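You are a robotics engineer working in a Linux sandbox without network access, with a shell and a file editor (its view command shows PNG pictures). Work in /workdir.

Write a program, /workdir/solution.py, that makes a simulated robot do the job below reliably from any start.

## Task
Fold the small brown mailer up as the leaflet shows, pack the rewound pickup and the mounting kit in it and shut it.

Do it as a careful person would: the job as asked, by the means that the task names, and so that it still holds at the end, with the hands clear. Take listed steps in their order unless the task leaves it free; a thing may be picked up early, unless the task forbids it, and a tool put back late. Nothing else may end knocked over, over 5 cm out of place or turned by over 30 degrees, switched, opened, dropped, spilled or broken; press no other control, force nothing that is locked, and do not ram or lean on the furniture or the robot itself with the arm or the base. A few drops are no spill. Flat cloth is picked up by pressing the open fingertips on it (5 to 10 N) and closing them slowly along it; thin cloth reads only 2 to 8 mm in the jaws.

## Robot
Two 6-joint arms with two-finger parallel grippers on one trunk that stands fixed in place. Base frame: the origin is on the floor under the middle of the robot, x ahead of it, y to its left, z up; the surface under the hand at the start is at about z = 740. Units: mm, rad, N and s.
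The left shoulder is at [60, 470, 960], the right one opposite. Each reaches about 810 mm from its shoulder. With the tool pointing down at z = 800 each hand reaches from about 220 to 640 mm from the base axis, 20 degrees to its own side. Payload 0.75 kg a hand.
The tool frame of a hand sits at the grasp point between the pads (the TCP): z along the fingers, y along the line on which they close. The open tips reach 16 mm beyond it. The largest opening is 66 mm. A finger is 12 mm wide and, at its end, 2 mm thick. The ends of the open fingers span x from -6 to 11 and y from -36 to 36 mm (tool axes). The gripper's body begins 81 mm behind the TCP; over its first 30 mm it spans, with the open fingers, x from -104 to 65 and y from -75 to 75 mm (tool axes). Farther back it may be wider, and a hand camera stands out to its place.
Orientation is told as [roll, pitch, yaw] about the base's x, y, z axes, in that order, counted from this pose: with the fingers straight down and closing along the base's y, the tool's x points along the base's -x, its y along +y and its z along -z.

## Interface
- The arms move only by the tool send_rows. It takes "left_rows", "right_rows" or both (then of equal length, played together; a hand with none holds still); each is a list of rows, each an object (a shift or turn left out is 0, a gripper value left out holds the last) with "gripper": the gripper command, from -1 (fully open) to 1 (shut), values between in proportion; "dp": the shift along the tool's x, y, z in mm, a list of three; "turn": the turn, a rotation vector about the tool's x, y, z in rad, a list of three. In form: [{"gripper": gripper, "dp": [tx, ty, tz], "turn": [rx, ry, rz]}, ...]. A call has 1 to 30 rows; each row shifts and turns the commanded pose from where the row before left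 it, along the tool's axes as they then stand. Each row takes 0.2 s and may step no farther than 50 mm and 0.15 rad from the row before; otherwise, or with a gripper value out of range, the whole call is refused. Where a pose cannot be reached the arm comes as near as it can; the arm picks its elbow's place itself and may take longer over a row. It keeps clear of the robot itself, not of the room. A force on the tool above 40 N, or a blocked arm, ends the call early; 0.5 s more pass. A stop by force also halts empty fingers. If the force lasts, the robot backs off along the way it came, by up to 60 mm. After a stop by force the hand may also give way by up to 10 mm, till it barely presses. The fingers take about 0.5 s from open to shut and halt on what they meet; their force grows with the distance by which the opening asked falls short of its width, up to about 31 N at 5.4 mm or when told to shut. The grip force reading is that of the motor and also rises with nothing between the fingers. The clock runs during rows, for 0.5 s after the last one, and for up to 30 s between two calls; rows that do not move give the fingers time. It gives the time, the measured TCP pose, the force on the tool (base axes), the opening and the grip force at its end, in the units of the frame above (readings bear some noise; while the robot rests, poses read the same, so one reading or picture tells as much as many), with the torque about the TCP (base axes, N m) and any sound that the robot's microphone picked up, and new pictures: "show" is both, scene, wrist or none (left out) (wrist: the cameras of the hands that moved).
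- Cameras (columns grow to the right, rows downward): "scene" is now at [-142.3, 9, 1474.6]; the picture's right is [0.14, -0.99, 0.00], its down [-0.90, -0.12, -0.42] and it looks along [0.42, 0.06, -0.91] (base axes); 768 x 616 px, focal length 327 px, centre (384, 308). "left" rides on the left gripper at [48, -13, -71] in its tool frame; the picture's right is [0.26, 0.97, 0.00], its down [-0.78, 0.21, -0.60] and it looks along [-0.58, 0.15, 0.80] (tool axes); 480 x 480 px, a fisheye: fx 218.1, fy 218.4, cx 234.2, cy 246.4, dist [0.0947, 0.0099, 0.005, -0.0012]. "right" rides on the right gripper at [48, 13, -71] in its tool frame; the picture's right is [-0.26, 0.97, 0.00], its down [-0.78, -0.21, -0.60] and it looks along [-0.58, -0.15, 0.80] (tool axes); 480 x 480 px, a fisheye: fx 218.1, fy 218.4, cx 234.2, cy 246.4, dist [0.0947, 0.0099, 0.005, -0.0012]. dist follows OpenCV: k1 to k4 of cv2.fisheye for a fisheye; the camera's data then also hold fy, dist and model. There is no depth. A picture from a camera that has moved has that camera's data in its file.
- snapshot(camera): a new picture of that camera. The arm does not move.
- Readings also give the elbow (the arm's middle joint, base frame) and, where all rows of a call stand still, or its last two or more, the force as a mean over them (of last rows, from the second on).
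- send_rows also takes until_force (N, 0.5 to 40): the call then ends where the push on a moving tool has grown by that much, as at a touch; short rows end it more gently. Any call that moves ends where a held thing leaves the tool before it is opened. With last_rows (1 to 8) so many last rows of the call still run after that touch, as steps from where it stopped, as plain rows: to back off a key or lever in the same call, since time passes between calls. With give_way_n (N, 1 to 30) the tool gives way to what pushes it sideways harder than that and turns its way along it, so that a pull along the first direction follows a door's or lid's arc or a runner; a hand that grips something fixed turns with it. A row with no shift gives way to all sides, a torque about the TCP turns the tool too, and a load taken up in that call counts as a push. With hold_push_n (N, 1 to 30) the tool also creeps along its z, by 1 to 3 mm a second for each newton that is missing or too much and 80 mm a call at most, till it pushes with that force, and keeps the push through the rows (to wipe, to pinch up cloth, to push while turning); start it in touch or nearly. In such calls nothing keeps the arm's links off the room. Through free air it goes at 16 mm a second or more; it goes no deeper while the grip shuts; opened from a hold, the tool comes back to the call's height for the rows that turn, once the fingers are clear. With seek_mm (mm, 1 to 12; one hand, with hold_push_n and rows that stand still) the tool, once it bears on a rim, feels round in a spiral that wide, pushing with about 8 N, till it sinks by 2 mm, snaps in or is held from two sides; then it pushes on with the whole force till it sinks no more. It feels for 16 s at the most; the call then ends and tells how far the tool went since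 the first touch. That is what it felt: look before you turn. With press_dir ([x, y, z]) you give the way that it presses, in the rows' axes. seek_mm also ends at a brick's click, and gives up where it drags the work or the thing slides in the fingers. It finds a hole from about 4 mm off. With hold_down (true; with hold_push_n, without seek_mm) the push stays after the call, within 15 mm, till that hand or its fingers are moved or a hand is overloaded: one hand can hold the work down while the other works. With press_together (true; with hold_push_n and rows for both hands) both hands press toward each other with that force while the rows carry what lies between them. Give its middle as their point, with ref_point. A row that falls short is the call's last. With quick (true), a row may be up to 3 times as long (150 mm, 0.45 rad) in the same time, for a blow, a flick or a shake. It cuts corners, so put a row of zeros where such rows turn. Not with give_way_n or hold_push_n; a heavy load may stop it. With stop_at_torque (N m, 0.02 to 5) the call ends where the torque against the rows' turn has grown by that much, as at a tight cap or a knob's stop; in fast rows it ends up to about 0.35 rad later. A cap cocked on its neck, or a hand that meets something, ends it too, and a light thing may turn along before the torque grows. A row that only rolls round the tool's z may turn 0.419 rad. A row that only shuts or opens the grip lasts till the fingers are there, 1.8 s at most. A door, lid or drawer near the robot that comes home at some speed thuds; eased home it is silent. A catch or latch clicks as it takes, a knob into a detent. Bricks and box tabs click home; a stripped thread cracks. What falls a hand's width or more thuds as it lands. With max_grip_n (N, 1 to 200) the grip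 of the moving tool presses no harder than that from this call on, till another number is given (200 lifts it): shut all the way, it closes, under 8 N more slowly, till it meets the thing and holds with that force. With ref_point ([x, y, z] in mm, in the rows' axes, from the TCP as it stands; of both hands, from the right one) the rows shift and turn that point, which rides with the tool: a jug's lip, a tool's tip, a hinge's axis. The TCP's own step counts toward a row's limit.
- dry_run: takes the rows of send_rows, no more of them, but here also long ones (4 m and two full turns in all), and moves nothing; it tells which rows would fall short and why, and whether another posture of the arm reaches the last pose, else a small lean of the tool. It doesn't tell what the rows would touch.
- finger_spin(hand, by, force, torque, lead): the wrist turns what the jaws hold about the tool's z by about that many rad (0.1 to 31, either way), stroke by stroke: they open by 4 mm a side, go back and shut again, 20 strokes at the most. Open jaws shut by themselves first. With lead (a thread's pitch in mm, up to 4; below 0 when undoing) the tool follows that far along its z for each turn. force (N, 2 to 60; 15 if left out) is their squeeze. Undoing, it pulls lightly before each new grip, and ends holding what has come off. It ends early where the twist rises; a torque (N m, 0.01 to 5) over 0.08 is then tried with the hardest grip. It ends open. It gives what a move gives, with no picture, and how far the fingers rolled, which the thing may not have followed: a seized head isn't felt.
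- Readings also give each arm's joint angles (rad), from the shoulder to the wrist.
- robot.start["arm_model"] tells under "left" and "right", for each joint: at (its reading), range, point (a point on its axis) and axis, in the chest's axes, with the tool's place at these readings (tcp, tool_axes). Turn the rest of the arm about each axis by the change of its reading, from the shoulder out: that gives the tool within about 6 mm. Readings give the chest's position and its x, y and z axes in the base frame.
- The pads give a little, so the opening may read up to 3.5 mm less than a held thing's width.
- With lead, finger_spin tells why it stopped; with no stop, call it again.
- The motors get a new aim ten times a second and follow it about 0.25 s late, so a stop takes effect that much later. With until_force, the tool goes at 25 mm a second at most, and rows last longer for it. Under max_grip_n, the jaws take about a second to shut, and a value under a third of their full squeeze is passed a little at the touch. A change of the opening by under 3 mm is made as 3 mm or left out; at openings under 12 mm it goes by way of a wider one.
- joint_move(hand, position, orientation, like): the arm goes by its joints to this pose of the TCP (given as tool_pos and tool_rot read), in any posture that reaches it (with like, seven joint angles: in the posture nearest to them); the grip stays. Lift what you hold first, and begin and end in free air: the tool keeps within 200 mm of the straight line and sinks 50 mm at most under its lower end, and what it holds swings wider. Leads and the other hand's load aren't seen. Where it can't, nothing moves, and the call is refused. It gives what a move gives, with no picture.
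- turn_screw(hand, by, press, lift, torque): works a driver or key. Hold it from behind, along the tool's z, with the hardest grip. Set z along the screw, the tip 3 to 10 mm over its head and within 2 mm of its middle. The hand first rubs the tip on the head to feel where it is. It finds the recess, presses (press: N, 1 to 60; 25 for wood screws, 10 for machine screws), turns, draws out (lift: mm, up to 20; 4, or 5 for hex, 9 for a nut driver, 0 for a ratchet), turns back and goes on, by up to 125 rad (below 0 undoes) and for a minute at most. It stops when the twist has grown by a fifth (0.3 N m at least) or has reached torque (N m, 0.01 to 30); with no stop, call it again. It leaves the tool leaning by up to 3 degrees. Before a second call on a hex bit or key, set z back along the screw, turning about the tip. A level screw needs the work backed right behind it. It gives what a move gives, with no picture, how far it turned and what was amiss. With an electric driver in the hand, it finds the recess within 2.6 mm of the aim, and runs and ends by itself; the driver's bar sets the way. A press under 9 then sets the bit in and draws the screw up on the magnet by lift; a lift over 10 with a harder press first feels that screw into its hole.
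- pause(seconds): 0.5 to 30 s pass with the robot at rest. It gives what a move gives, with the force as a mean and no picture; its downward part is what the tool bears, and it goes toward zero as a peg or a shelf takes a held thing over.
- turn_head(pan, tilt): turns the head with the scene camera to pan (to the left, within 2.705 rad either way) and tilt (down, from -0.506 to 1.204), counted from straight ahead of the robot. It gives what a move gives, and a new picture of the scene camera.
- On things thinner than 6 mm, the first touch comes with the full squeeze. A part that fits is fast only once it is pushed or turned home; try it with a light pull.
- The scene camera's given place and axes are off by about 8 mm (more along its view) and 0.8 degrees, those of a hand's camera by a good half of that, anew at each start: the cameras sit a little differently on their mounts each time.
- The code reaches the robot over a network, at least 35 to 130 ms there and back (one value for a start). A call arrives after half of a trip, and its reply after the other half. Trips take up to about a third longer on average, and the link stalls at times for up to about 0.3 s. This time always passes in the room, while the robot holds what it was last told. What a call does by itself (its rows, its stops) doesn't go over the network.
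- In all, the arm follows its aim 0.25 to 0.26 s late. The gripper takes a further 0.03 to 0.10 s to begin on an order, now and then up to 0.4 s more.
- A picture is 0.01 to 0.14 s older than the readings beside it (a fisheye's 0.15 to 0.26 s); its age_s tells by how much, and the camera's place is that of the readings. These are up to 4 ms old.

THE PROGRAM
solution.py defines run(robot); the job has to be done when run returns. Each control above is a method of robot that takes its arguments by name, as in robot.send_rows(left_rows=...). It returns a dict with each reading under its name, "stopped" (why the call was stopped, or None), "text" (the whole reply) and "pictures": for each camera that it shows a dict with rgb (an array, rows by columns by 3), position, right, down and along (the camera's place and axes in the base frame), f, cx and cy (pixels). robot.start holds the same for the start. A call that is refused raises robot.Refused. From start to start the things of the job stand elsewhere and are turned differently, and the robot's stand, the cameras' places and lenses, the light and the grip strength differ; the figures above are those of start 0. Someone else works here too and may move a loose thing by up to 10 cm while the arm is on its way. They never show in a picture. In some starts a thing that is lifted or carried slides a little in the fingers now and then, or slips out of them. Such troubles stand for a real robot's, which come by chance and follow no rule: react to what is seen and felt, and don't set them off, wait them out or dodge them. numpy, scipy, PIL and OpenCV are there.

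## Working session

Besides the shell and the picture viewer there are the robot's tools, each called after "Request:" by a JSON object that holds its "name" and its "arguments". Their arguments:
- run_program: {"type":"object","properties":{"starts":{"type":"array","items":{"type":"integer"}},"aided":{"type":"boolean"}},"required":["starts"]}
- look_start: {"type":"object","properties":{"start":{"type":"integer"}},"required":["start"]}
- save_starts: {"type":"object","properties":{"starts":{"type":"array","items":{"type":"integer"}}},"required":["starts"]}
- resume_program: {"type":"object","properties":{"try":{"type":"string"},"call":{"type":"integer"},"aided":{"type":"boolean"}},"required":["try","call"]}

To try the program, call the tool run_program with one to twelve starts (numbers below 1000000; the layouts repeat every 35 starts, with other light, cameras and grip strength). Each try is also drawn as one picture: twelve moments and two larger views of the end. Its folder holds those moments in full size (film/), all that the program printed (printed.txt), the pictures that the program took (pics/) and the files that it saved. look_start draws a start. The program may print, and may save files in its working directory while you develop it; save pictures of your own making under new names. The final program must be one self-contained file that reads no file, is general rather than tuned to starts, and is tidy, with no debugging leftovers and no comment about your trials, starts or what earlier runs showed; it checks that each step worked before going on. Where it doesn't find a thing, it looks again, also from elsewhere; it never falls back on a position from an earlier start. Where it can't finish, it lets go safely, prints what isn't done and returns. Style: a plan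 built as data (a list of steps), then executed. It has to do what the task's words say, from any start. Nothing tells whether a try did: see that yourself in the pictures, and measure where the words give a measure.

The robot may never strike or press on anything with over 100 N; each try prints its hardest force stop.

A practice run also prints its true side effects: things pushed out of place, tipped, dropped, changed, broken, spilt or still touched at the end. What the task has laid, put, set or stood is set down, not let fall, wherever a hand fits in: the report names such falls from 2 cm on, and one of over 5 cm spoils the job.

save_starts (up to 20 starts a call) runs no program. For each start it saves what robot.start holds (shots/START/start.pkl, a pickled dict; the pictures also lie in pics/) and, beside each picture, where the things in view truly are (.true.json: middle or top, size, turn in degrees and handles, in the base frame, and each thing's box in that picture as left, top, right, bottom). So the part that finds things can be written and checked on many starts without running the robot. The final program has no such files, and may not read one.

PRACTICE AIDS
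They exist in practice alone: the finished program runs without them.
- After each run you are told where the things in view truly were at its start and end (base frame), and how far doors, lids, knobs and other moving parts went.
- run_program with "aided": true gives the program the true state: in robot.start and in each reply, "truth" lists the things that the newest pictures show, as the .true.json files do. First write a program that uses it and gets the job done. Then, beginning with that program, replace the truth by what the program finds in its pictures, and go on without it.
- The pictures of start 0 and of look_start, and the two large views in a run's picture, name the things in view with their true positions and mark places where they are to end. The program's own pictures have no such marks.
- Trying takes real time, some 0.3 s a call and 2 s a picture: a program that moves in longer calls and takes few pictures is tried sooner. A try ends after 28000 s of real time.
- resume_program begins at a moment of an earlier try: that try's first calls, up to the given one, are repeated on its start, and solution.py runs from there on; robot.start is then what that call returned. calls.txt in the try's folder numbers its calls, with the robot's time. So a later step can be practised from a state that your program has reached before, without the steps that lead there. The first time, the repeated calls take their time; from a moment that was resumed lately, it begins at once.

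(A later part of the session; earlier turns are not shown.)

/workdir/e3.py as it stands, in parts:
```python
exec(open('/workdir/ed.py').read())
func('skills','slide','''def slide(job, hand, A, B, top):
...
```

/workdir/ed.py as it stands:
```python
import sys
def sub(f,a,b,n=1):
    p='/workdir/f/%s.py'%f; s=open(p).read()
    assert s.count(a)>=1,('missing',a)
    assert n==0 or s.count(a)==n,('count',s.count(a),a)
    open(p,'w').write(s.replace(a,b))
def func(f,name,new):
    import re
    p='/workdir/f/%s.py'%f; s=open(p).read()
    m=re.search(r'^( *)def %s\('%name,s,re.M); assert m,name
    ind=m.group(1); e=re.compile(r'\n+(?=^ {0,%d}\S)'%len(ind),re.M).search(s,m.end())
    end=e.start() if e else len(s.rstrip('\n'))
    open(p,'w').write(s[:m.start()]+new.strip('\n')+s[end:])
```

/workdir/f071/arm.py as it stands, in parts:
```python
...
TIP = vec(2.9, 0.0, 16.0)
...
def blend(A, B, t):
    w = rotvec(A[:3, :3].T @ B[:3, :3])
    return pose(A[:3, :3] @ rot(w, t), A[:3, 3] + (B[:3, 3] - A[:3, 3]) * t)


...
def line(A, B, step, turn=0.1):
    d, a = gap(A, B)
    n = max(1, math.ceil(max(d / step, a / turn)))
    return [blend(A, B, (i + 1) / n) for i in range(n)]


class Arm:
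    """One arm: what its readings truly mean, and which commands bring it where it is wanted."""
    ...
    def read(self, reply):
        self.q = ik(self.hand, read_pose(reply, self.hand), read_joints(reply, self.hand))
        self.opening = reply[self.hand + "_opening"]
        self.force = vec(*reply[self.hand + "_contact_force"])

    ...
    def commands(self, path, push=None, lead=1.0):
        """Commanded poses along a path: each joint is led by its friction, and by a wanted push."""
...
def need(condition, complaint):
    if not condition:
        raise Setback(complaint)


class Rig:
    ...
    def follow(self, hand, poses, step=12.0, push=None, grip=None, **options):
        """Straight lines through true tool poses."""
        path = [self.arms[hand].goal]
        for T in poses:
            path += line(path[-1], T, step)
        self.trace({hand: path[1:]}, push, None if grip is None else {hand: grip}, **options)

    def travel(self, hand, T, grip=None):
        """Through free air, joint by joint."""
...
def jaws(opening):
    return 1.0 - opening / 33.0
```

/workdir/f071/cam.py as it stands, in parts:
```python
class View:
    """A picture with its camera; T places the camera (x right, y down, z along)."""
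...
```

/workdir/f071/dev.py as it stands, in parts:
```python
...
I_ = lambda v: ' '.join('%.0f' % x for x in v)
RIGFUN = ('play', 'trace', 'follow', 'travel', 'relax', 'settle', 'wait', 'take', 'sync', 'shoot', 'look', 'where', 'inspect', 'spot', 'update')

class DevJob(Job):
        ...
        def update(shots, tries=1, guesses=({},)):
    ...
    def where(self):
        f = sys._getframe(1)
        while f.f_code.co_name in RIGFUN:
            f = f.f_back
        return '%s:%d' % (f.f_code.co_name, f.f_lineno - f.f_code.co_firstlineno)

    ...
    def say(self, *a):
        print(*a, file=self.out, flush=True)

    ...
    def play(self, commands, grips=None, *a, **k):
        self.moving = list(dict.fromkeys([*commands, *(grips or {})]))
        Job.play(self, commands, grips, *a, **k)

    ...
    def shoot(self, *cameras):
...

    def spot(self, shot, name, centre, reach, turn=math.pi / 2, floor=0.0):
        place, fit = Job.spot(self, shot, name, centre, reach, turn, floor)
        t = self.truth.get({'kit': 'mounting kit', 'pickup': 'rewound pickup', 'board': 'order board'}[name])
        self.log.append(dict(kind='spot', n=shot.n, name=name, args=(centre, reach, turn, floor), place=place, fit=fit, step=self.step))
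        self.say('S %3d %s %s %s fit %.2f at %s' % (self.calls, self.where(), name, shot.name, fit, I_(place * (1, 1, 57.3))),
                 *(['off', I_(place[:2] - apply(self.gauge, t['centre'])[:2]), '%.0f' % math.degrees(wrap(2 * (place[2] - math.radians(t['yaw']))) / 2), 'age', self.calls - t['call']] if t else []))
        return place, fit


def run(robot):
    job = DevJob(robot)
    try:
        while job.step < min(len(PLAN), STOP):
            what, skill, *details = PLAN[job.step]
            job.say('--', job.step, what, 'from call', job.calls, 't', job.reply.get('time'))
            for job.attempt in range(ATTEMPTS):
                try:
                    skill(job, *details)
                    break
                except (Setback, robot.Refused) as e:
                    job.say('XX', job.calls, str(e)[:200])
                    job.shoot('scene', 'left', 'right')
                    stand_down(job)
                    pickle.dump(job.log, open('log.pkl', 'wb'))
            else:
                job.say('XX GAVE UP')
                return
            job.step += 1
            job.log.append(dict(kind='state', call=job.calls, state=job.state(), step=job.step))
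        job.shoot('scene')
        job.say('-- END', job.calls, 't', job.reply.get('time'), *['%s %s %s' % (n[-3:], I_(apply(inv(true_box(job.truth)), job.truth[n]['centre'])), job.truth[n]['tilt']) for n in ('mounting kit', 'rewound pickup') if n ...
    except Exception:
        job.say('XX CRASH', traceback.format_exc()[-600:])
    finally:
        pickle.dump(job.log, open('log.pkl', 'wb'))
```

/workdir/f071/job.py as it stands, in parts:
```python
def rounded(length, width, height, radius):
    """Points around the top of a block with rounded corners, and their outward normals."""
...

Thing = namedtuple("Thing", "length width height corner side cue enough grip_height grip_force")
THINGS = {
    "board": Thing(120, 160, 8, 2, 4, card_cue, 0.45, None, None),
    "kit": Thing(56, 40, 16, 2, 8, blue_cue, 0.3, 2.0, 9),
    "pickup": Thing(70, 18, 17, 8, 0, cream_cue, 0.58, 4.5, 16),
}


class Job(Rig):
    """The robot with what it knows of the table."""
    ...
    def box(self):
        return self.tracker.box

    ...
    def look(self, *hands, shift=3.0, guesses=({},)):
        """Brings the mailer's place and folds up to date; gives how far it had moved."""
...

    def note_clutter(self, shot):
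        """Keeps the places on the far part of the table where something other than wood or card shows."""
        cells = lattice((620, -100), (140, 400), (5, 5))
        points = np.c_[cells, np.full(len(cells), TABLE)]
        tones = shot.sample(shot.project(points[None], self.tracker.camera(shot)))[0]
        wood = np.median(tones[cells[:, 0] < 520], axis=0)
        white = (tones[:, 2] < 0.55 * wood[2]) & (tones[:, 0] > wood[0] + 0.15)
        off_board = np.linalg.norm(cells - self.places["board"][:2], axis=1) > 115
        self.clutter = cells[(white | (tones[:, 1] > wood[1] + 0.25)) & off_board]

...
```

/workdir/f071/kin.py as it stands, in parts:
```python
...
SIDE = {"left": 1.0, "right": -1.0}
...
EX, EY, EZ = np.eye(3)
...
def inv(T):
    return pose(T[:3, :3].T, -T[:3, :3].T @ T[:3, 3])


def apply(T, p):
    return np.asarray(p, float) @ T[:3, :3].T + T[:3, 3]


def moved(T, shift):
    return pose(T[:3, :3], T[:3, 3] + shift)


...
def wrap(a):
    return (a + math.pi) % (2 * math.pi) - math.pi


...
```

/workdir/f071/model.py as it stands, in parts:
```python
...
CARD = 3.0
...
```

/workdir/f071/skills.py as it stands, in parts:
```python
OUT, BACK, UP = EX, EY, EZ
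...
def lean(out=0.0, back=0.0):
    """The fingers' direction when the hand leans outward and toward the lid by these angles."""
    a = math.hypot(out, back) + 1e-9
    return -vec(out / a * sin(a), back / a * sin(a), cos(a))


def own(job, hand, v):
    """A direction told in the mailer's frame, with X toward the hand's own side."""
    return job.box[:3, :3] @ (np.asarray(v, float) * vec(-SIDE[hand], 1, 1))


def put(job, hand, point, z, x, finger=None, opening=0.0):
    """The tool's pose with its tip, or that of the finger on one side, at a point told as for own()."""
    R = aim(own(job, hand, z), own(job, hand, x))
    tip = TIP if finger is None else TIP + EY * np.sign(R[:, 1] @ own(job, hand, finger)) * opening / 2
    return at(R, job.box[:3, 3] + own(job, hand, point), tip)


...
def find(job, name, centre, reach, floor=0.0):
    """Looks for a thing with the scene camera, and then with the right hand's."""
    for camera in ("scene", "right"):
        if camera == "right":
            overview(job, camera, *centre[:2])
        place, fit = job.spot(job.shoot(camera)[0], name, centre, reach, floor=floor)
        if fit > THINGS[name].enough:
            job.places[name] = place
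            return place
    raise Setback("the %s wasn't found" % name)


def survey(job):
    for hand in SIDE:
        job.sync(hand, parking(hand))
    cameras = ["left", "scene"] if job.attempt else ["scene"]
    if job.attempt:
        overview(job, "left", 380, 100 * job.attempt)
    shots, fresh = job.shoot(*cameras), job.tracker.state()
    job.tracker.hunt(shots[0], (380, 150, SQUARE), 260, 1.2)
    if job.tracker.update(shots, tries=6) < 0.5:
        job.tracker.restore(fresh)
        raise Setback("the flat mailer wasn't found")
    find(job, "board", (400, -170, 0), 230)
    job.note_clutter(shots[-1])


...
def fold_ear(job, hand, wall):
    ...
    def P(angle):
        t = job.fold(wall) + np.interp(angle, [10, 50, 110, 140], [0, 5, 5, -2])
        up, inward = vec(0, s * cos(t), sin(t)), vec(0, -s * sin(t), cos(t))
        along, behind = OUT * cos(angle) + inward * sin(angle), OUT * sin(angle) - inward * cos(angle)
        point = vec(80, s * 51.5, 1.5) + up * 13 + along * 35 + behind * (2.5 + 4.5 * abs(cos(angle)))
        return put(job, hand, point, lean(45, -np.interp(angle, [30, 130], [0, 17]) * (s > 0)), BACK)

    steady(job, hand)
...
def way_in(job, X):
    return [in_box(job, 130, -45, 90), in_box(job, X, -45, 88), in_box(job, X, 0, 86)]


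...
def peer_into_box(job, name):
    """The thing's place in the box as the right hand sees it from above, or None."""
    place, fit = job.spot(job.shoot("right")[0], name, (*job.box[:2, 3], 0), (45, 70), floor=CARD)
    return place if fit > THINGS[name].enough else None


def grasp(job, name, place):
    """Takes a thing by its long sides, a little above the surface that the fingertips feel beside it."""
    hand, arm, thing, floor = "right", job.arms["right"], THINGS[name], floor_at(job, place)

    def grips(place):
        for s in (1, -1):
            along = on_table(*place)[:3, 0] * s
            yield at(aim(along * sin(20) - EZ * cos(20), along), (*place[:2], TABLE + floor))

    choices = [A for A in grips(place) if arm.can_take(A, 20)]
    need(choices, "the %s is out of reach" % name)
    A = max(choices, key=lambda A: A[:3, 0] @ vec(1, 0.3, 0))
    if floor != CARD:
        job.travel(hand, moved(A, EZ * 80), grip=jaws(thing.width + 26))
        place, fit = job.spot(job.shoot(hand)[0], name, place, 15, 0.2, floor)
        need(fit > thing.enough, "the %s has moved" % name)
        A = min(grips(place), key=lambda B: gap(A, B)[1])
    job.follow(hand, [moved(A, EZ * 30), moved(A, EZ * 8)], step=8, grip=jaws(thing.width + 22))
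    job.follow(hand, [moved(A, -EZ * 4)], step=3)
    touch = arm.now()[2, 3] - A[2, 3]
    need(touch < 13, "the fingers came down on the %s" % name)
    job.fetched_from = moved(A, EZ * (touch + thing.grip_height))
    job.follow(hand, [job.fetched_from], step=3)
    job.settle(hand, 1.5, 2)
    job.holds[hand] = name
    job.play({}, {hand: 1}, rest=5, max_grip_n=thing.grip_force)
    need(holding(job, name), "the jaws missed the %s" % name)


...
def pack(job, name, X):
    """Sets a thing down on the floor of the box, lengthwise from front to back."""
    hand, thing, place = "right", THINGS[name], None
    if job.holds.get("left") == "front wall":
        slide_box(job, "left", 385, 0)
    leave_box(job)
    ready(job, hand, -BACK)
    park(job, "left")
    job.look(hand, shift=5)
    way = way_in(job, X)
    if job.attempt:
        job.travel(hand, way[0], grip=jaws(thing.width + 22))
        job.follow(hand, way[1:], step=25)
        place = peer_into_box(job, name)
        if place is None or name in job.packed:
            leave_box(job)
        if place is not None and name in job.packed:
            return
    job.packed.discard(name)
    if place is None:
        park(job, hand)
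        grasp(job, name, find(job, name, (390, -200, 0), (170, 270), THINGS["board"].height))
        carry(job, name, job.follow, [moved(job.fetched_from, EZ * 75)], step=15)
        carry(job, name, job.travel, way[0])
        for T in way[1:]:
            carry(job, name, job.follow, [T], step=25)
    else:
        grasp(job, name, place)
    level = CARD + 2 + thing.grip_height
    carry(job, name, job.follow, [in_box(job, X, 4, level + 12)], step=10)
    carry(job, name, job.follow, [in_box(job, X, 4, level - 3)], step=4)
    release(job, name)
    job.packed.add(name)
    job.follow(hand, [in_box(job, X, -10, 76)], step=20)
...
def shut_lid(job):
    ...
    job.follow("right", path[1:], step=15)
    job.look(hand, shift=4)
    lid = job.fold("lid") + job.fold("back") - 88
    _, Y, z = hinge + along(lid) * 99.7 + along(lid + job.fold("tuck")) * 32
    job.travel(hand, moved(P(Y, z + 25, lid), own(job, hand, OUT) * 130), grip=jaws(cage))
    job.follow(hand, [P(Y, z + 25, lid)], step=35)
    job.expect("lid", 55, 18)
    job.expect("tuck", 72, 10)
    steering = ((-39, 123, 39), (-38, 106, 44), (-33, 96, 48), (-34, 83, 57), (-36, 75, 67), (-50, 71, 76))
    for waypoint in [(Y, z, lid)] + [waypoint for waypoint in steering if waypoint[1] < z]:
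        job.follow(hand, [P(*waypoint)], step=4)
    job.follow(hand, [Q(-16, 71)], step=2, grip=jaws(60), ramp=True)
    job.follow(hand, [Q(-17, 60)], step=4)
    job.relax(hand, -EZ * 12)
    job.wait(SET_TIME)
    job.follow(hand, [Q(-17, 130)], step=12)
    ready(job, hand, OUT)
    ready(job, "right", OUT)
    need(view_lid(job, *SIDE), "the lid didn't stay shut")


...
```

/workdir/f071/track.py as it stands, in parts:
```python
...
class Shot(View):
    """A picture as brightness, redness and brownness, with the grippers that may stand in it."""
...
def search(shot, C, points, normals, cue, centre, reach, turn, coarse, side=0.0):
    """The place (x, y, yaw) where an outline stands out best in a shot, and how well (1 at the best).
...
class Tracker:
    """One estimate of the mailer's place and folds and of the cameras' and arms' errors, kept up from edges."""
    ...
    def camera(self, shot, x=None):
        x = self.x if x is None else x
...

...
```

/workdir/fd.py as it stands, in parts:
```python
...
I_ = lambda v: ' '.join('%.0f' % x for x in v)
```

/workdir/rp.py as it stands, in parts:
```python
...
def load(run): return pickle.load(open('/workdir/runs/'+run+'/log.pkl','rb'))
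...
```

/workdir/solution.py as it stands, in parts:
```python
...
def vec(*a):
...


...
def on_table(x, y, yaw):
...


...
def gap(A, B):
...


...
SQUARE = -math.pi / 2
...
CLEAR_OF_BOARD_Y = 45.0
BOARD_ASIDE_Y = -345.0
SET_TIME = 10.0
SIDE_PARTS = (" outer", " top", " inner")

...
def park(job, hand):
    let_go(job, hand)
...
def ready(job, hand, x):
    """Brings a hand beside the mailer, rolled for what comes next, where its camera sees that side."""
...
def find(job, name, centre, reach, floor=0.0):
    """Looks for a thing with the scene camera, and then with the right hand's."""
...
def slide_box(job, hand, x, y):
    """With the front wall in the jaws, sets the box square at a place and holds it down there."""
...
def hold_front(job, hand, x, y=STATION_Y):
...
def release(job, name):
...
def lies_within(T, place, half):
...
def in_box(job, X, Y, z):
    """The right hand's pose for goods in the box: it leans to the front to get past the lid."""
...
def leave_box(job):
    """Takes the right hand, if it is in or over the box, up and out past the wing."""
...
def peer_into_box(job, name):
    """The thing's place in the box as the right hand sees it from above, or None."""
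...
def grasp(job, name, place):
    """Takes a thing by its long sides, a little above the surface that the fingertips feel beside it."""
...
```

```bash
cd /workdir && python3 t21.py 071; python3 t21.py 068; python3 t21.py 066; python3 t21.py 063; cat > t27.py <<'E'
exec(open('/workdir/fd.py').read())
log=pickle.load(open('/workdir/runs/071_start95/log.pkl','rb'))
for d in log:
    if d['kind']=='shot' and d['n'] in (559,562):
        s=View(d['pic']); im=cv2.GaussianBlur(s.rgb.astype(np.float32),(0,0),.7); l=np.log(im+10)
        c=(327*.5+344, (617-480)*.5+220) if d['n']==559 else (668-480,683-480)
        if d['n']==559: c=(344+320*.5,220+137*.5)
        for dy in range(-10,11,2):
            p=l[int(c[1]+dy),int(c[0])]; print(d['n'],dy,np.round([p[1],p[0]-p[1],p[0]-p[2]],2))
E
python3 t27.py; sed -n 1,40p t22.py
```

```text
071_start92 606 ready:5 '' [364.  14. 741.] [420. 138. 741.] prev seen 605
071_start92 606 ready:5 'rewound pickup' [369. -13. 751.] [409. 105. 751.] prev seen 605
071_start92 606 ready:5 'mounting kit' [371.  36. 751.] [429. 151. 751.] prev seen 605
071_start92 623 ready:5 '' [420. 138. 741.] [443. 154. 741.] prev seen 622
071_start92 623 ready:5 'rewound pickup' [409. 105. 751.] [422. 125. 751.] prev seen 622
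071_start92 623 ready:5 'mounting kit' [429. 151. 751.] [456. 164. 751.] prev seen 622
066_start47 495 crease_top:9 'rewound pickup' [ 400. -295.  756.] [ 400. -258.  756.] prev seen 494
066_start47 671 ready:5 '' [386.   2. 741.] [414. -91. 741.] prev seen 670
066_start47 671 ready:5 'mounting kit' [388.  24. 751.] [416. -67. 751.] prev seen 670
066_start47 679 grasp:17 '' [414. -91. 741.] [435. -86. 758.] prev seen 678
066_start47 679 grasp:17 'mounting kit' [416. -67. 751.] [465. -72. 760.] prev seen 678
063_start49 457 crease_top:8 'mounting kit' [ 367. -316.  756.] [ 368. -277.  756.] prev seen 456
559 -10 [4.8  0.45 1.04]
559 -8 [4.78 0.46 1.06]
559 -6 [4.75 0.46 1.04]
559 -4 [4.72 0.39 0.84]
559 -2 [4.23 0.28 0.63]
559 0 [4.25 0.16 0.38]
559 2 [4.16 0.23 0.5 ]
559 4 [4.07 0.44 1.03]
559 6 [4.52 0.43 0.96]
559 8 [4.63 0.45 1.01]
559 10 [4.64 0.46 1.03]
562 -10 [3.84 0.35 0.8 ]
562 -8 [4.25 0.18 0.39]
562 -6 [4.32 0.16 0.37]
562 -4 [4.31 0.16 0.36]
562 -2 [4.31 0.17 0.36]
562 0 [4.31 0.16 0.36]
562 2 [4.31 0.16 0.37]
562 4 [4.31 0.16 0.36]
562 6 [4.29 0.18 0.39]
562 8 [4.28 0.26 0.57]
562 10 [4.55 0.36 0.77]
exec(open('/workdir/fd.py').read())
# replay the unaided pictures of 069_start87 through the tracker, from the aided run's calibration
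log=pickle.load(open('/workdir/runs/070_start87/log.pkl','rb'))
up=[d for d in log if d['kind']=='update' and d['n']==213][0]
sh=[d for d in log if d['kind']=='shot' and d['n']==213][0]
arms={}
for h in SIDE:
    a=Arm.__new__(Arm); a.__dict__.update(sh['arms'][h]); arms[h]=a
K=Tracker(arms); K.restore(up['post'])
def pic(n,name):
    p='/workdir/runs/069_start87/pics/%03d_%s'%(n,name); d=json.load(open(p+'.json')); d['rgb']=cv2.imread(p+'.png')[...,::-1]; return d
ims=[]
def look(n,op):
    pl=pic(n+1,'left'); arms['left'].q=ik('left',View(pl).T@inv(arms['left'].mount)); arms['left'].opening=op
    shots=[Shot('scene',pic(n,'scene'),arms),Shot('left',pl,arms)]
    K.loosen(3); s=K.update(shots,1)
    sd=np.sqrt(np.diag(K.P))[FOLDS]; i=NAMES.index('left back ear')
    print(n,'%.2f'%s,K.x[:3].round(2),'ear %.1f ~%.1f'%(K.fold('left back ear'),sd[i]),K.support[:,i].round(1),'back %.1f'%K.fold('back'))
    ims.append(draw(K,shots[1]))
look(236,66)
K.expect('left back ear',0.45*(80-11),14); look(255,42); look(259,66)
K.expect('left back ear',0.45*(80-11),14); look(278,42); look(282,66)
K.expect('left back ear',0,14); look(292,42); look(296,66)
K.expect('left back ear',0,14); look(308,42)
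K.expect('left back ear',0,14); look(509,42)
cv2.imwrite('v/p.png',np.vstack([np.hstack(ims[i:i+3]) for i in (0,3,6)])[...,::-1])
```

```bash
cd /workdir && cat > t28.py <<'E'
exec(open('/workdir/fd.py').read())
def plate_cue(inside, outside):
    return np.tanh((outside[..., 2] - inside[..., 2]) / 0.35) * (inside[..., 0] < outside[..., 0] + 0.2)
def tracker(d):
    arms={}
    for h in SIDE:
        a=Arm.__new__(Arm); a.__dict__.update(d['arms'][h]); arms[h]=a
    K=Tracker(arms); K.x=d['x'].copy(); return K,arms
for run in sys.argv[1:]:
  for r in sorted(glob.glob('/workdir/runs/%s*'%run)):
    log=pickle.load(open(r+'/log.pkl','rb'))
    shots={d['n']:d for d in log if d['kind']=='shot'}
    out=r[-2:]
    for e in log:
        if e['kind']=='spot' and e['step']>=23 and (e['name']=='pickup' or e['step']==24):
            d=shots[e['n']]; K,arms=tracker(d); s=Shot(d['name'],d['pic'],arms)
            centre,reach,turn,floor=e['args']
            t=d['truth']['rewound pickup']
            pts,nr=rounded(80,19,floor+17,8)
            p,f=search(s,K.camera(s),pts,nr,plate_cue,centre,reach,turn,4.5*(1 if np.max(reach)>40 else .6),0)
            out+=' | %s%d %.2f %s'%(d['name'][0],np.max(reach),f,I_(p[:2]-apply(d['gauge'],t['centre'])[:2]))
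    print(out,flush=True)
E
time python3 t28.py 071_start95 071_start9[0-4] 071_start8
```

```text
95 | s270 0.48 -78 11 | r15 0.40 -1 0 | r70 0.36 -122 254 | s270 0.57 -13 9 | r270 0.77 -5 -7 | r70 0.37 -127 147 | s270 0.58 -12 6 | r270 0.77 -4 -8
90 | s270 0.48 -4 3 | r15 0.42 -3 0 | r70 0.31 -49 58 | s270 0.47 61 -303 | r15 0.46 57 -304 | r70 0.46 -32 65
91 | s270 0.45 53 -38 | r15 0.35 8 -1 | r70 0.33 -56 70 | s270 0.46 53 -349 | r15 0.42 66 -325 | r70 0.45 10 58
92 | s270 0.58 -55 -51 | r15 0.34 -4 -3 | r70 0.30 -55 76 | s270 0.58 -12 -339 | r15 0.42 5 -347 | r70 0.47 -22 66
93 | s270 0.52 -76 -9 | r15 0.42 1 4 | r70 0.30 -9 -2 | s270 0.52 -26 -318 | r15 0.50 -42 -305 | r70 0.29 1 6 | s270 0.52 -26 -318 | r15 0.50 -43 -305 | r70 0.47 -22 33
94 | s270 0.57 -65 -41 | r15 0.38 -4 2 | r70 0.30 -58 77 | s270 0.56 -17 -345 | r15 0.43 -31 -364 | r70 0.47 -12 52
82 | s270 0.53 -20 -119 | r15 0.36 -1 -4 | r70 0.36 -51 41 | s270 0.53 -9 -367 | r15 0.45 11 -367 | r70 0.50 -20 65
87
89 | s270 0.57 -66 -38 | r15 0.40 -1 1 | r70 0.27 -54 81 | s270 0.57 -18 -339 | r15 0.39 -8 -345 | r70 0.34 -52 -46 | s270 0.53 -26 -330 | r15 0.41 -12 -344 | r70 0.43 -20 32
real	0m36.334s
user	0m32.886s
sys	0m4.240s
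```

```bash
cd /workdir && python3 - <<'E'
s=open('t28.py').read()
s=s.replace("return np.tanh((outside[..., 2] - inside[..., 2]) / 0.35) * (inside[..., 0] < outside[..., 0] + 0.2)","return np.tanh((outside[..., 2] - inside[..., 2]) / SC) * (inside[..., 0] < outside[..., 0] + DB) * (inside[...,1]>-0.05)")
s=s.replace("for run in sys.argv[1:]:","SC,DB,LL,WW,SD=map(float,sys.argv[1].split(','))\nfor run in sys.argv[2:]:").replace("rounded(80,19,","rounded(LL,WW,").replace("else .6),0)","else .6),SD)")
open('t28.py','w').write(s)
E
for v in 0.2,0.2,80,19,0 0.2,0.4,80,20,0 0.2,0.4,80,20,6 0.2,0.4,70,18,0 0.15,0.6,80,20,0; do echo $v; python3 t28.py $v 071_start95 071_start92 071_start89; done
```

```text
0.2,0.2,80,19,0
95 | s270 0.56 -8 4 | r15 0.53 -1 0 | r70 0.51 -122 255 | s270 0.79 -11 6 | r270 0.89 -5 -7 | r70 0.50 -129 146 | s270 0.80 -11 6 | r270 0.88 -4 -8
92 | s270 0.61 -66 -67 | r15 0.47 -3 -4 | r70 0.42 -55 76 | s270 0.60 -23 -355 | r15 0.46 5 -346 | r70 0.43 -9 35
89 | s270 0.60 -67 -27 | r15 0.51 -0 0 | r70 0.48 1 -7 | s270 0.59 -41 -341 | r15 0.46 -9 -344 | r70 0.46 -49 -46 | s270 0.59 -21 -328 | r15 0.47 -12 -344 | r70 0.40 4 0
0.2,0.4,80,20,0
95 | s270 0.69 -9 4 | r15 0.58 -1 0 | r70 0.53 -123 253 | s270 0.76 -11 6 | r270 0.96 -4 -7 | r70 0.49 -129 146 | s270 0.77 -11 6 | r270 0.95 -5 -7
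92 | s270 0.70 -0 -4 | r15 0.55 -3 -3 | r70 0.46 -1 1 | s270 0.60 -22 -354 | r15 0.48 3 -348 | r70 0.43 -9 61
89 | s270 0.79 -7 0 | r15 0.58 -1 1 | r70 0.50 1 -8 | s270 0.61 -14 -339 | r15 0.49 -9 -345 | r70 0.48 -52 -46 | s270 0.59 -22 -328 | r15 0.47 -34 -356 | r70 0.46 2 5
0.2,0.4,80,20,6
95 | s270 0.72 -4 2 | r15 0.58 -1 -0 | r70 0.54 -124 254 | s270 0.75 -4 -0 | r270 0.90 -3 -4 | r70 0.52 -124 254 | s270 0.75 -3 -0 | r270 0.89 -3 -5
92 | s270 0.69 -8 2 | r15 0.56 -3 -3 | r70 0.47 1 -4 | s270 0.66 4 -343 | r15 0.48 3 -348 | r70 0.45 -9 61
89 | s270 0.79 -2 -3 | r15 0.59 -0 1 | r70 0.50 1 -8 | s270 0.67 -13 -341 | r15 0.47 -9 -345 | r70 0.46 -53 -47 | s270 0.64 -15 -341 | r15 0.47 -34 -356 | r70 0.44 1 4
0.2,0.4,70,18,0
95 | s270 0.82 -2 2 | r15 0.71 2 6 | r70 0.54 -117 251 | s270 0.90 -12 5 | r270 0.86 -5 -10 | r70 0.51 -117 251 | s270 0.90 -12 5 | r270 0.86 -5 -11
92 | s270 0.75 2 0 | r15 0.64 -0 -7 | r70 0.40 6 0 | s270 0.75 -21 -357 | r15 0.51 -5 -339 | r70 0.45 5 3
89 | s270 0.80 -0 0 | r15 0.70 -4 -7 | r70 0.45 -58 77 | s270 0.69 -40 -346 | r15 0.48 -34 -353 | r70 0.43 -45 -31 | s270 0.70 -19 -332 | r15 0.49 -14 -340 | r70 0.54 -1 50
0.15,0.6,80,20,0
95 | s270 0.85 -2 2 | r15 0.81 -1 2 | r70 0.60 -122 254 | s270 0.86 -11 6 | r270 0.99 -4 -7 | r70 0.55 -129 146 | s270 0.87 -11 6 | r270 0.99 -4 -8
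92 | s270 0.93 -3 0 | r15 0.88 -3 -3 | r70 0.62 1 -5 | s270 0.64 -7 -336 | r15 0.58 -27 -352 | r70 0.55 4 3
89 | s270 0.93 -5 -1 | r15 0.89 -6 -1 | r70 0.64 0 -1 | s270 0.60 -26 -333 | r15 0.52 -14 -347 | r70 0.54 -49 -46 | s270 0.65 -22 -329 | r15 0.60 -43 -337 | r70 0.55 1 5
```

```bash
cd /workdir && cat > e4.py <<'E'
exec(open('/workdir/ed.py').read())
sub('job','''

Thing = namedtuple(''','''

def grey_cue(inside, outside):
    dull = (inside[..., 0] < outside[..., 0] + 0.6) * (inside[..., 1] > -0.05)
    return np.tanh((outside[..., 2] - inside[..., 2]) / 0.15) * dull


Thing = namedtuple(''')
sub('job','''4.5, 16),
}
''','''4.5, 16),
}
UPTURNED = {"pickup": THINGS["pickup"]._replace(length=80, width=20, cue=grey_cue, enough=0.75)}
''')
s=open('f/job.py').read()
a=s.index('    def spot(');b=s.index('    def note_clutter')
s=s[:a]+'''    def match(self, shot, thing, centre, reach, turn, floor):
        """The best place for a thing in a shot, and how well it fits there."""
        points, normals = rounded(thing.length, thing.width, floor + thing.height, thing.corner)
        C = self.tracker.camera(shot)
        coarse = min(thing.width / 4, 8.0) * (1 if np.max(reach) > 40 else 0.6)
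        return search(shot, C, points, normals, thing.cue, centre, reach, turn, coarse, thing.side)

    def spot(self, camera, name, centre, reach, turn=math.pi / 2, floor=0.0):
        """The place where a camera sees a thing, either way up, or None."""
        shot = self.shoot(camera)[0]
        for thing in filter(None, (THINGS[name], UPTURNED.get(name))):
            place, fit = self.match(shot, thing, centre, reach, turn, floor)
            if fit > thing.enough:
                return place

'''+s[b:]
open('f/job.py','w').write(s)
sub('skills','''        place, fit = job.spot(job.shoot(camera)[0], name, centre, reach, floor=floor)
        if fit > THINGS[name].enough:
''','''        place = job.spot(camera, name, centre, reach, floor=floor)
        if place is not None:
''')
sub('skills','''    place, fit = job.spot(job.shoot("right")[0], name, (*job.box[:2, 3], 0), (45, 70), floor=CARD)
    return place if fit > THINGS[name].enough else None
''','''    return job.spot("right", name, (*job.box[:2, 3], 0), (45, 70), floor=CARD)
''')
sub('skills','''        place, fit = job.spot(job.shoot(hand)[0], name, place, 15, 0.2, floor)
        need(fit > thing.enough, "the %s has moved" % name)
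''','''        place = job.spot(hand, name, place, 20, 0.2, floor)
        need(place is not None, "the %s has moved" % name)
''')
sub('skills','''[moved(A, -EZ * 4)], step=3)''','''[moved(A, -EZ)], step=3)''')
sub('skills','''    way = way_in(job, X)
    if job.attempt:
        job.travel(hand, way[0], grip=jaws(thing.width + 22))
        job.follow(hand, way[1:], step=25)
''','''    if job.attempt:
        job.travel(hand, way_in(job, X)[0], grip=jaws(thing.width + 22))
        job.follow(hand, way_in(job, X)[1:], step=25)
''')
sub('skills','''        carry(job, name, job.travel, way[0])
        for T in way[1:]:
''','''        carry(job, name, job.travel, way_in(job, X)[0])
        need(job.look() < 25, "the box has moved")
        for T in way_in(job, X)[1:]:
''')
sub('skills','''        return put(job, hand, point, lean(45, -np.interp(angle, [30, 130], [0, 17]) * (s > 0)), BACK)
''','''        under_wing = lean(np.interp(angle, [60, 110], [50, 45]), -np.interp(angle, [15, 130], [0, 17]))
        return put(job, hand, point, under_wing if wall == "back" else lean(45), BACK)
''')
sub('skills','''(-33, 96, 48), (-34, 83, 57), (-36, 75, 67)''','''(-30, 96, 48), (-30, 83, 57), (-34, 75, 67)''')
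sub('skills','''    job.follow(hand, [Q(-17, 130)], step=12)
''','''    job.follow(hand, [Q(-17, 130)], step=12)
    job.follow(hand, [Q(-17, 180), moved(Q(-17, 180), own(job, hand, OUT) * 130)], step=30)
''')
s=open('f/dev.py').read()
a=s.index('    def spot(');b=s.index('\n\ndef run(')
s=s[:a]+'''    def match(self, shot, thing, centre, reach, turn, floor):
        place, fit = Job.match(self, shot, thing, centre, reach, turn, floor)
        name = {120: 'board', 56: 'kit'}.get(thing.length, 'pickup')
        t = self.truth.get({'kit': 'mounting kit', 'pickup': 'rewound pickup', 'board': 'order board'}[name])
        self.log.append(dict(kind='spot', n=shot.n, name=name, args=(centre, reach, turn, floor), place=place, fit=fit, step=self.step))
        self.say('S %3d %s %s %s fit %.2f at %s' % (self.calls, self.where(), name + '*' * (thing.length == 80), shot.name, fit, I_(place * (1, 1, 57.3))),
                 *(['off', I_(place[:2] - apply(self.gauge, t['centre'])[:2]), '%.0f' % math.degrees(wrap(2 * (place[2] - math.radians(t['yaw']))) / 2), 'age', self.calls - t['call'], 'tilt', t['tilt'], 'z', t['centre'][2] - 740] if t else []))
        return place, fit


DROPS = []
carry_plain = carry


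def carry(job, name, move, *details, **options):
    arm = job.arms['right']
    if DROPS and DROPS[0][0] == name and move == job.follow or DROPS and DROPS[0][0] == name and move == job.travel:
        goal = details[0][-1] if move == job.follow else details[0]
        for T in line(arm.goal, goal, 5):
            p = apply(inv(job.box) @ T, TIP)
            if DROPS[0][1](*p):
                DROPS.pop(0)
                job.follow('right', [T], step=25)
                job.say('DROP', name, I_(p))
                job.play({'right': arm.commands([blend(T, goal, .2)])}, {'right': jaws(THINGS[name].width + 12)}, rest=2, max_grip_n=200)
                job.play({}, {'right': 1}, rest=2)
                break
    carry_plain(job, name, move, *details, **options)
'''+s[b:]
s=s.replace("'inspect', 'spot', 'update')","'inspect', 'spot', 'update', 'match')")
open('f/dev.py','w').write(s)
E
python3 e4.py && cat mk && grep -n "fit\b" f/skills.py; grep -l "left the tool" runs/069_*/*.txt | head -3; ls runs/069_start76; grep -E '^--' runs/071_start95/out.txt | sed -n 22,26p
```

```text
#!/usr/bin/env python3
"""mk [final] [-r RUN_startN STEP]... [-s STOP] [-a ATTEMPTS]: builds solution.py from f/; -r embeds the state before that step and prints the call for resume_program"""
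import sys, pickle, glob, base64, py_compile
a = sys.argv[1:]; states = []
opt = lambda k, d: int(a[a.index(k) + 1]) if k in a else d
for i in range(len(a)):
    if a[i] == '-r':
        run = sorted(glob.glob('/workdir/runs/' + a[i + 1]))[0]
        d = [d for d in pickle.load(open(run + '/log.pkl', 'rb')) if d['kind'] == 'state' and d['step'] == int(a[i + 2])][-1]
        states.append(base64.b64encode(d['state'])); print('resume', run.split('/')[-1], d['call'])
s = ''.join(open('/workdir/f/%s.py' % f).read() for f in 'kin cam model body arm track job skills plan'.split())
if 'final' not in a:
    s += open('/workdir/f/dev.py').read() + '\nSTATE = %r\nSTOP, ATTEMPTS = %d, %d\n' % (states, opt('-s', 99), opt('-a', 3))
open('/workdir/solution.py', 'w').write(s); py_compile.compile('/workdir/solution.py', doraise=True)
138:        raise Setback("the %s camera's views don't fit the mailer" % hand)
calls.txt
film
film.png
pics
printed.txt
solution.py
-- 21 roll and lock the right side from call 464 t 794.9
-- 22 fold in the right wing from call 501 t 864.0
-- 23 pack the pickup from call 513 t 891.4
```

```bash
cd /workdir && python3 - <<'E'
exec(open('/workdir/ed.py').read())
sub('skills','''        need(job.look() < 25, "the box has moved")
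        for T in way_in(job, X)[1:]:
''','''        job.look()
        for T in way_in(job, X):
''')
E
./mk -r 071_start95 23 -a 9 -s 25 && cat >> solution.py <<'E'
DROPS += [('pickup', lambda X,Y,z: X<250), ('pickup', lambda X,Y,z: X<140 and z>70), ('pickup', lambda X,Y,z: X<55 and z>70), ('pickup', lambda X,Y,z: X<40 and Y>-10 and z>70),
          ('kit', lambda X,Y,z: X<250), ('kit', lambda X,Y,z: X<135 and z>70), ('kit', lambda X,Y,z: X<30 and z>70), ('kit', lambda X,Y,z: X<0 and Y>-20 and z>70)]
E
```

```text
resume 071_start95 513
```

Request:
{"name": "resume_program", "arguments": {"try": "071_start95", "call": 513, "aided": true}}

```text
start 95: the program ran to its end; ended at 1131 s after 169 calls; force stops 0; side effects: parcel goods was pushed out of place; rewound pickup was dropped, not set down; rewound pickup was let fall 8 cm into its place; picture: runs/072_start95/film.png
truly, at the start (base frame, mm): small brown mailer middle [305.0, 223.0, 741.0], turned -82.0 degrees; rewound pickup middle [482.0, -109.0, 756.0], turned 73.0 degrees; small brown mailer inside top [309.0, 224.0, 743.0], turned -82.0 degrees; mounting kit middle [403.0, -85.0, 756.0], turned 73.0 degrees; small brown mailer left back ear middle [369.0, 336.0, 741.0], turned to 0.0 degrees (shut 90.0, open 0.0); small brown mailer back wall middle [385.0, 235.0, 741.0], turned to -0.0 degrees (shut 90.0, open 0.0); small brown mailer left lid wing middle [451.0, 338.0, 741.0], turned to 0.0 degrees (shut 90.0, open 0.0); small brown mailer lid middle [464.0, 246.0, 741.0], turned to -0.0 degrees (shut 90.0, open 0.0); small brown mailer left outer wall middle [289.0, 335.0, 741.0], turned to -0.0 degrees (shut 90.0, open 0.0); small brown mailer left wall top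 middle [284.0, 368.0, 741.0], turned to -0.0 degrees (shut 90.0, open 0.0); small brown mailer tuck flap middle [539.0, 257.0, 741.0], turned to -0.0 degrees (shut 90.0, open 0.0); small brown mailer right back ear middle [398.0, 133.0, 741.0], turned to 0.0 degrees (shut 90.0, open 0.0); small brown mailer left inner wall middle [280.0, 399.0, 741.0], turned to -0.0 degrees (shut 90.0, open 0.0); small brown mailer right lid wing middle [477.0, 153.0, 741.0], turned to 0.0 degrees (shut 90.0, open 0.0); small brown mailer left front ear middle [212.0, 313.0, 741.0], turned to -0.0 degrees (shut 90.0, open 0.0); small brown mailer front wall middle [225.0, 212.0, 741.0], turned to 0.0 degrees (shut 90.0, open 0.0)
truly, at the end (base frame, mm): small brown mailer middle [393.0, 85.0, 741.0], turned -163.0 degrees; rewound pickup middle [301.0, -15.0, 751.0], turned 130.0 degrees; mounting kit middle [367.0, -321.0, 756.0], turned 74.0 degrees; small brown mailer right lid wing middle [326.0, 57.0, 833.0], turned to 89.1 degrees (shut 90.0, open 0.0); small brown mailer right wall top middle [316.0, 62.0, 801.0], turned to 85.3 degrees (shut 90.0, open 0.0); small brown mailer right outer wall middle [313.0, 61.0, 771.0], turned to 89.5 degrees (shut 90.0, open 0.0); small brown mailer right inner wall middle [320.0, 63.0, 772.0], turned to 94.0 degrees (shut 90.0, open 0.0); order board middle [403.0, -332.0, 744.0], turned 74.0 degrees; small brown mailer lid middle [400.0, 60.0, 844.0], turned to 29.4 degrees (shut 90.0, open 0.0); small brown mailer back wall middle [408.0, 36.0, 771.0], turned to 90.5 degrees (shut 90.0, open 0.0); small brown mailer tuck flap middle [389.0, 97.0, 909.0], turned to 0.5 degrees (shut 90.0, open 0.0); small brown mailer front wall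 middle [377.0, 134.0, 771.0], turned to 90.3 degrees (shut 90.0, open 0.0); small brown mailer left lid wing middle [490.0, 88.0, 844.0], turned to -1.2 degrees (shut 90.0, open 0.0); small brown mailer left inner wall middle [466.0, 108.0, 772.0], turned to 94.2 degrees (shut 90.0, open 0.0); small brown mailer left outer wall middle [472.0, 110.0, 771.0], turned to 89.5 degrees (shut 90.0, open 0.0)
truly, parts that move: small brown mailer left back ear turns from 90 (shut) to 0 (open) degrees: 0 at the start, -37.6 to 143.8 on the way, 89.4 at the end; small brown mailer back wall turns from 90 (shut) to 0 (open) degrees: -0 at the start, -0 to 146.1 on the way, 90.5 at the end; small brown mailer left lid wing turns from 90 (shut) to 0 (open) degrees: 0 at the start, -1.2 to 6.7 on the way, -1.2 at the end; small brown mailer lid turns from 90 (shut) to 0 (open) degrees: -0 at the start, -2.8 to 35.8 on the way, 29.4 at the end; small brown mailer left outer wall turns from 90 (shut) to 0 (open) degrees: -0 at the start, -0 to 91 on the way, 89.5 at the end; small brown mailer left wall top turns from 90 (shut) to 0 (open) degrees: -0 at the start, -0 to 95.5 on the way, 85.1 at the end; small brown mailer tuck flap turns from 90 (shut) to 0 (open) degrees: -0 at the start, -0 to 0.5 on the way, 0.5 at the end; small brown mailer right back ear turns from 90 (shut) to 0 (open) degrees: 0 at the start, -26.8 to 150.1 on the way, 89.5 at the end
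```

```bash
cd /workdir && grep -v -E 'release|recover|stand_down|park|ready|let_go|slide_box' runs/072_start95/out.txt | cut -c1-140
```

```text
-- 23 pack the pickup from call 516 t 892.8
L 526 pack:8 sr share 0.97 off -0.2 -0.5 0.2° lt 72/82~3 rw 102/90~1 rt 84/80~3
S 529 find:5 pickup scene fit 0.73 at 440 -344 75 off -4 3 1 age 0 tilt 0 z 16.0
  530 grasp:13 r at 348 54 90 err 2 -1 2 F 2 -10 2 op 44 | | 385 1 -90 
S 532 grasp:14 pickup right fit 0.89 at 441 -345 74 off -2 2 0 age 0 tilt 0 z 16.0
  533 grasp:17 r at 348 55 16 err 2 -2 -0 F -0 1 5 op 40 | | 385 1 -90 
  534 grasp:18 r at 347 58 10 err 1 1 3 F 3 -8 10 op 40 | | 385 1 -90 
  535 grasp:22 r at 347 57 15 err 1 0 0 F -0 1 -9 op 40 | | 385 1 -90 
  536 grasp:25 r at 346 58 16 err 0 1 1 F -1 9 -2 op 17 | | 385 1 -90 
  537 carry:1 r at 348 57 88 err 1 -0 -1 F -1 -0 -10 op 17 | | 385 1 -90 
!! 538 carry:8 stopped in row 6 (right hand): the held thing left the tool; the commanded pose is now the measured one []
  538 carry:8 r at 247 10 91 err 1 -2 1 F -3 2 0 op 0 | | 385 1 -90 
  540 carry:8 r at 248 10 91 err 2 -1 1 F 0 1 -4 op 0 | | 385 1 -90 
DROP pickup 246 11 90
  541 carry:10 r at 240 7 92 err -6 -4 2 F 6 -5 -2 op 30 | | 385 1 -90 
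  542 carry:11 r at 240 8 93 err -6 -4 3 F 5 -6 -2 op 0 | | 385 1 -90 
  543 carry:1 r at 190 -18 86 err 60 27 -4 F 9 -7 2 op 0 | | 385 1 -90 
  547 carry:1 r at 130 -45 89 err 0 -0 -1 F -12 7 -5 op 0 | | 385 1 -90 
XX 547 the pickup slipped out
L 559 pack:8 sr share 0.97 off -0.6 -0.5 0.1° lt 71/82~3 li 108/98~3 rw 102/90~1
  560 pack:10 r at 127 -45 91 err -2 1 1 F 10 -6 1 op 40 | | 385 1 -90 
  561 pack:11 r at 26 -1 87 err -0 -0 1 F 15 -9 1 op 40 | | 385 1 -90 
S 563 peer_into_box:2 pickup right fit 0.41 at 399 -37 16 off 14 197 18 age 0 tilt 90 z 11.0
S 563 peer_into_box:2 pickup* right fit 0.59 at 344 38 -23 off -41 272 -21 age 0 tilt 90 z 11.0
  564 leave_box:5 r at 129 -45 90 err -1 0 -0 F -13 7 -4 op 40 | | 385 1 -90 
S 568 find:5 pickup scene fit 0.89 at 376 -228 -2 off -9 7 -0 age 0 tilt 90 z 11.0
  569 grasp:13 r at 366 5 130 err 137 13 50 F 5 -9 1 op 44 | | 385 1 -90 
S 572 grasp:14 pickup right fit 0.80 at 382 -231 -1 off -3 3 1 age 0 tilt 90 z 11.0
  573 grasp:17 r at 234 -4 9 err 1 -1 1 F 2 -3 6 op 40 | | 385 1 -90 
  574 grasp:18 r at 232 -3 3 err -1 0 4 F 10 -10 14 op 41 | | 385 1 -90 
  575 grasp:22 r at 233 -3 7 err 1 0 0 F -5 7 -10 op 40 | | 385 1 -90 
  576 grasp:25 r at 235 -4 8 err 2 -1 0 F -3 4 -2 op 16 | | 385 1 -90 
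  577 carry:1 r at 232 -3 82 err -1 0 -1 F 1 -0 -10 op 16 | | 385 1 -90 
  578 carry:8 r at 139 -42 90 err 0 0 1 F 11 -6 1 op 16 | | 385 1 -90 
DROP pickup 139 -41 89
  579 carry:10 r at 136 -42 91 err -3 -0 2 F 11 -6 1 op 30 | | 385 1 -90 
  580 carry:11 r at 135 -42 91 err -3 -1 2 F 8 -4 1 op 0 | | 385 1 -90 
  581 carry:1 r at 128 -45 92 err -1 0 2 F 11 -6 1 op 0 | | 385 1 -90 
XX 581 the pickup slipped out
L 593 pack:8 sr share 0.97 off -0.7 -0.4 -0.0° lt 70/82~3 li 109/98~3 rw 102/90~1
  594 pack:10 r at 129 -46 91 err -1 -0 1 F 9 -4 4 op 40 | | 385 1 -90 
  595 pack:11 r at 26 1 87 err -0 1 1 F 16 -9 1 op 40 | | 385 1 -90 
S 597 peer_into_box:2 pickup right fit 0.41 at 400 -36 18 off 54 104 25 age 0 tilt 90 z 11.0
S 597 peer_into_box:2 pickup* right fit 0.58 at 344 38 -23 off -2 178 -16 age 0 tilt 90 z 11.0
  598 leave_box:5 r at 129 -44 90 err -1 2 0 F -13 7 -4 op 40 | | 385 1 -90 
S 602 find:5 pickup scene fit 0.88 at 338 -136 -7 off -8 5 -0 age 0 tilt 90 z 11.0
  603 grasp:13 r at 138 -46 83 err 1 0 3 F 9 -12 0 op 44 | | 385 1 -90 
S 605 grasp:14 pickup right fit 0.85 at 346 -138 -7 off -0 3 0 age 0 tilt 90 z 11.0
  606 grasp:17 r at 121 -99 16 err -4 3 8 F 3 -8 4 op 40 | li=94 lt=85 lid=36 ri=94 rt=85 rw=94 | 427 2 -81 
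  607 grasp:18 r at 122 -111 3 err 0 -0 4 F 8 -13 12 op 40 | lid=33 rw=89 | 431 3 -79 
  608 grasp:22 r at 121 -112 7 err 0 -0 -1 F -2 5 -8 op 40 | lid=29 | 431 3 -78 
  609 grasp:25 r at 121 -112 9 err -0 -0 2 F -0 1 -1 op 16 | | 431 3 -78 
  610 carry:1 r at 120 -111 82 err -1 1 -1 F -1 -1 -9 op 16 | | 431 3 -78 
  611 carry:1 r at 112 78 89 err -0 -0 -1 F -16 -1 -6 op 16 | lw=-1 | 345 8 -127 
L 613 pack:23 s share 0.43 off -18.3 37.0 37.1° lid -1/29~1 lt 70/85~4 li 109/94~3 rw 102/89~2
L 613 pack:23 s share 0.61 off -6.3 21.7 4.4° lid -1/29~1 lo 94/90~1 lt 72/85~4 li 111/94~3 rw 102/89~2 ro 93/90~1
  614 carry:1 r at 128 29 91 err -1 -1 1 F 13 7 1 op 16 | | 334 24 -138 
  615 carry:8 r at 105 41 89 err -0 -1 1 F 13 12 0 op 16 | lid=33 | 377 65 -154 
DROP pickup 52 -45 88
  616 carry:10 r at 103 43 90 err -5 -4 1 F 14 14 1 op 30 | | 381 68 -156 
  617 carry:11 r at 103 46 90 err -5 -4 1 F 14 13 0 op 0 | | 381 69 -157 
  618 carry:1 r at 96 46 90 err 0 -0 2 F 14 15 0 op 0 | | 390 77 -161 
XX 618 the pickup slipped out
  627 leave_box:5 r at 175 118 90 err -1 -1 -0 F -9 -14 -5 op 27 | | 391 80 -163 
L 631 pack:8 sr share 0.21 off 44.3 74.7 40.4° lid -1/29~1 lo 96/90~1 li 110/94~4 rw 102/89~3 ro 94/90~2
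L 631 pack:8 sr share 0.20 off -100.3 98.0 20.5° lid -1/29~1 lo 93/90~2 li 110/94~4 rw 102/89~3 ro 93/90~2
XX 631 the mailer doesn't look as it should
L 640 pack:8 sr share 0.21 off 44.7 73.9 39.7° back 94/90~1 lid -1/29~1 lo 97/90~1 li 111/94~4 rw 103/89~3 front 95/90~1 ro 94/90~1
L 640 pack:8 sr share 0.22 off -97.0 99.0 19.3° back 96/90~1 lid -1/29~1 lo 93/90~2 li 111/94~4 rw 102/89~3 ro 93/90~3
XX 640 the mailer doesn't look as it should
L 649 pack:8 sr share 0.24 off 41.2 84.6 35.5° lid -1/29~1 lo 95/90~2 li 111/94~4 rw 102/89~4
L 649 pack:8 sr share 0.23 off -98.0 97.6 19.2° back 96/90~1 lid -1/29~1 lo 94/90~2 li 111/94~5 rw 102/89~4 ro 93/90~4
XX 649 the mailer doesn't look as it should
L 658 pack:8 sr share 0.24 off 39.9 84.3 35.4° back 96/90~1 lid -1/29~1 lo 96/90~2 li 110/94~4 rw 102/89~4
L 658 pack:8 sr share 0.28 off -107.8 96.5 20.2° back 101/90~1 lid -1/29~1 li 111/94~5 rw 102/89~4 ro 93/90~3
XX 658 the mailer doesn't look as it should
L 667 pack:8 sr share 0.25 off 39.1 83.5 35.2° back 96/90~1 lid -1/29~1 lo 97/90~2 li 110/94~5 rw 102/89~4
L 667 pack:8 sr share 0.23 off -98.8 98.0 19.3° back 97/90~1 lid -1/29~1 li 111/94~5 rw 102/89~4 ro 93/90~5
XX 667 the mailer doesn't look as it should
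L 676 pack:8 sr share 0.25 off 38.8 83.6 35.0° back 96/90~1 lid -1/29~1 lo 98/90~2 li 110/94~5 rw 102/89~4
L 676 pack:8 sr share 0.28 off -105.4 97.5 19.9° back 102/90~1 lid -1/29~1 li 111/94~6 rw 103/89~5 ro 94/90~4
XX 676 the mailer doesn't look as it should
XX GAVE UP
```

```bash
cd /workdir && python3 - <<'E'
exec(open('/workdir/ed.py').read())
func('skills','pack','''def fetch(job, name):
    """Takes a thing up from the board or the table; a box that stands too near is drawn aside meanwhile."""
    park(job, "right")
    place = find(job, name, (390, -200, 0), (170, 270), THINGS["board"].height)
    crowded = lies_within(job.box, place, (190, 160))
    if crowded:
        hold_front(job, "left", PACKING[0], 120)
    grasp(job, name, place)
    carry(job, name, job.follow, [moved(job.fetched_from, EZ * 75)], step=15)
    if crowded:
        carry(job, name, job.follow, [moved(job.fetched_from, vec(0, -130, 75))], step=25)
        set_for_packing(job)


def set_for_packing(job):
    distance, turn = gap(job.box, on_table(*PACKING, SQUARE))
    if distance > 18 or turn > 0.12:
        hold_front(job, "left", *PACKING)
        slide_box(job, "left", *PACKING)
    park(job, "left")


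def pack(job, name, X):
    """Sets a thing down on the floor of the box, lengthwise from front to back."""
    hand, thing, place = "right", THINGS[name], None
    leave_box(job)
    ready(job, hand, -BACK)
    set_for_packing(job)
    job.look(hand, shift=5)
    if job.attempt:
        job.travel(hand, way_in(job, X)[0], grip=jaws(thing.width + 22))
        job.follow(hand, way_in(job, X)[1:], step=25)
        place = peer_into_box(job, name)
        if place is None or name in job.packed:
            leave_box(job)
        if place is not None and name in job.packed:
            return
    job.packed.discard(name)
    if place is None:
        fetch(job, name)
        carry(job, name, job.travel, way_in(job, X)[0])
        job.look()
        for T in way_in(job, X):
            carry(job, name, job.follow, [T], step=25)
    else:
        grasp(job, name, place)
    level = CARD + 2 + thing.grip_height
    carry(job, name, job.follow, [in_box(job, X, 4, level + 12)], step=10)
    carry(job, name, job.follow, [in_box(job, X, 4, level - 3)], step=4)
    release(job, name)
    job.packed.add(name)
    job.follow(hand, [in_box(job, X, -10, 76)], step=20)
    place = peer_into_box(job, name)
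    leave_box(job)
    need(place is not None, "the %s doesn't lie in the box" % name)
''')
sub('skills','''BOARD_ASIDE_Y = -345.0
''','''BOARD_ASIDE_Y = -345.0
PACKING = (385.0, 0.0)
''')
E
./mk -r 071_start95 23 -a 9 -s 25 && cat >> solution.py <<'E'
DROPS += [('pickup', lambda X,Y,z: X<270), ('pickup', lambda X,Y,z: X<135 and z>85 and Y>-50), ('pickup', lambda X,Y,z: X<95 and z>70), ('pickup', lambda X,Y,z: X<40 and Y>-10 and z>70),
          ('kit', lambda X,Y,z: X<250), ('kit', lambda X,Y,z: X<135 and z>70), ('kit', lambda X,Y,z: X<0 and Y>-20 and z>70)]
E
```

```text
resume 071_start95 513
```

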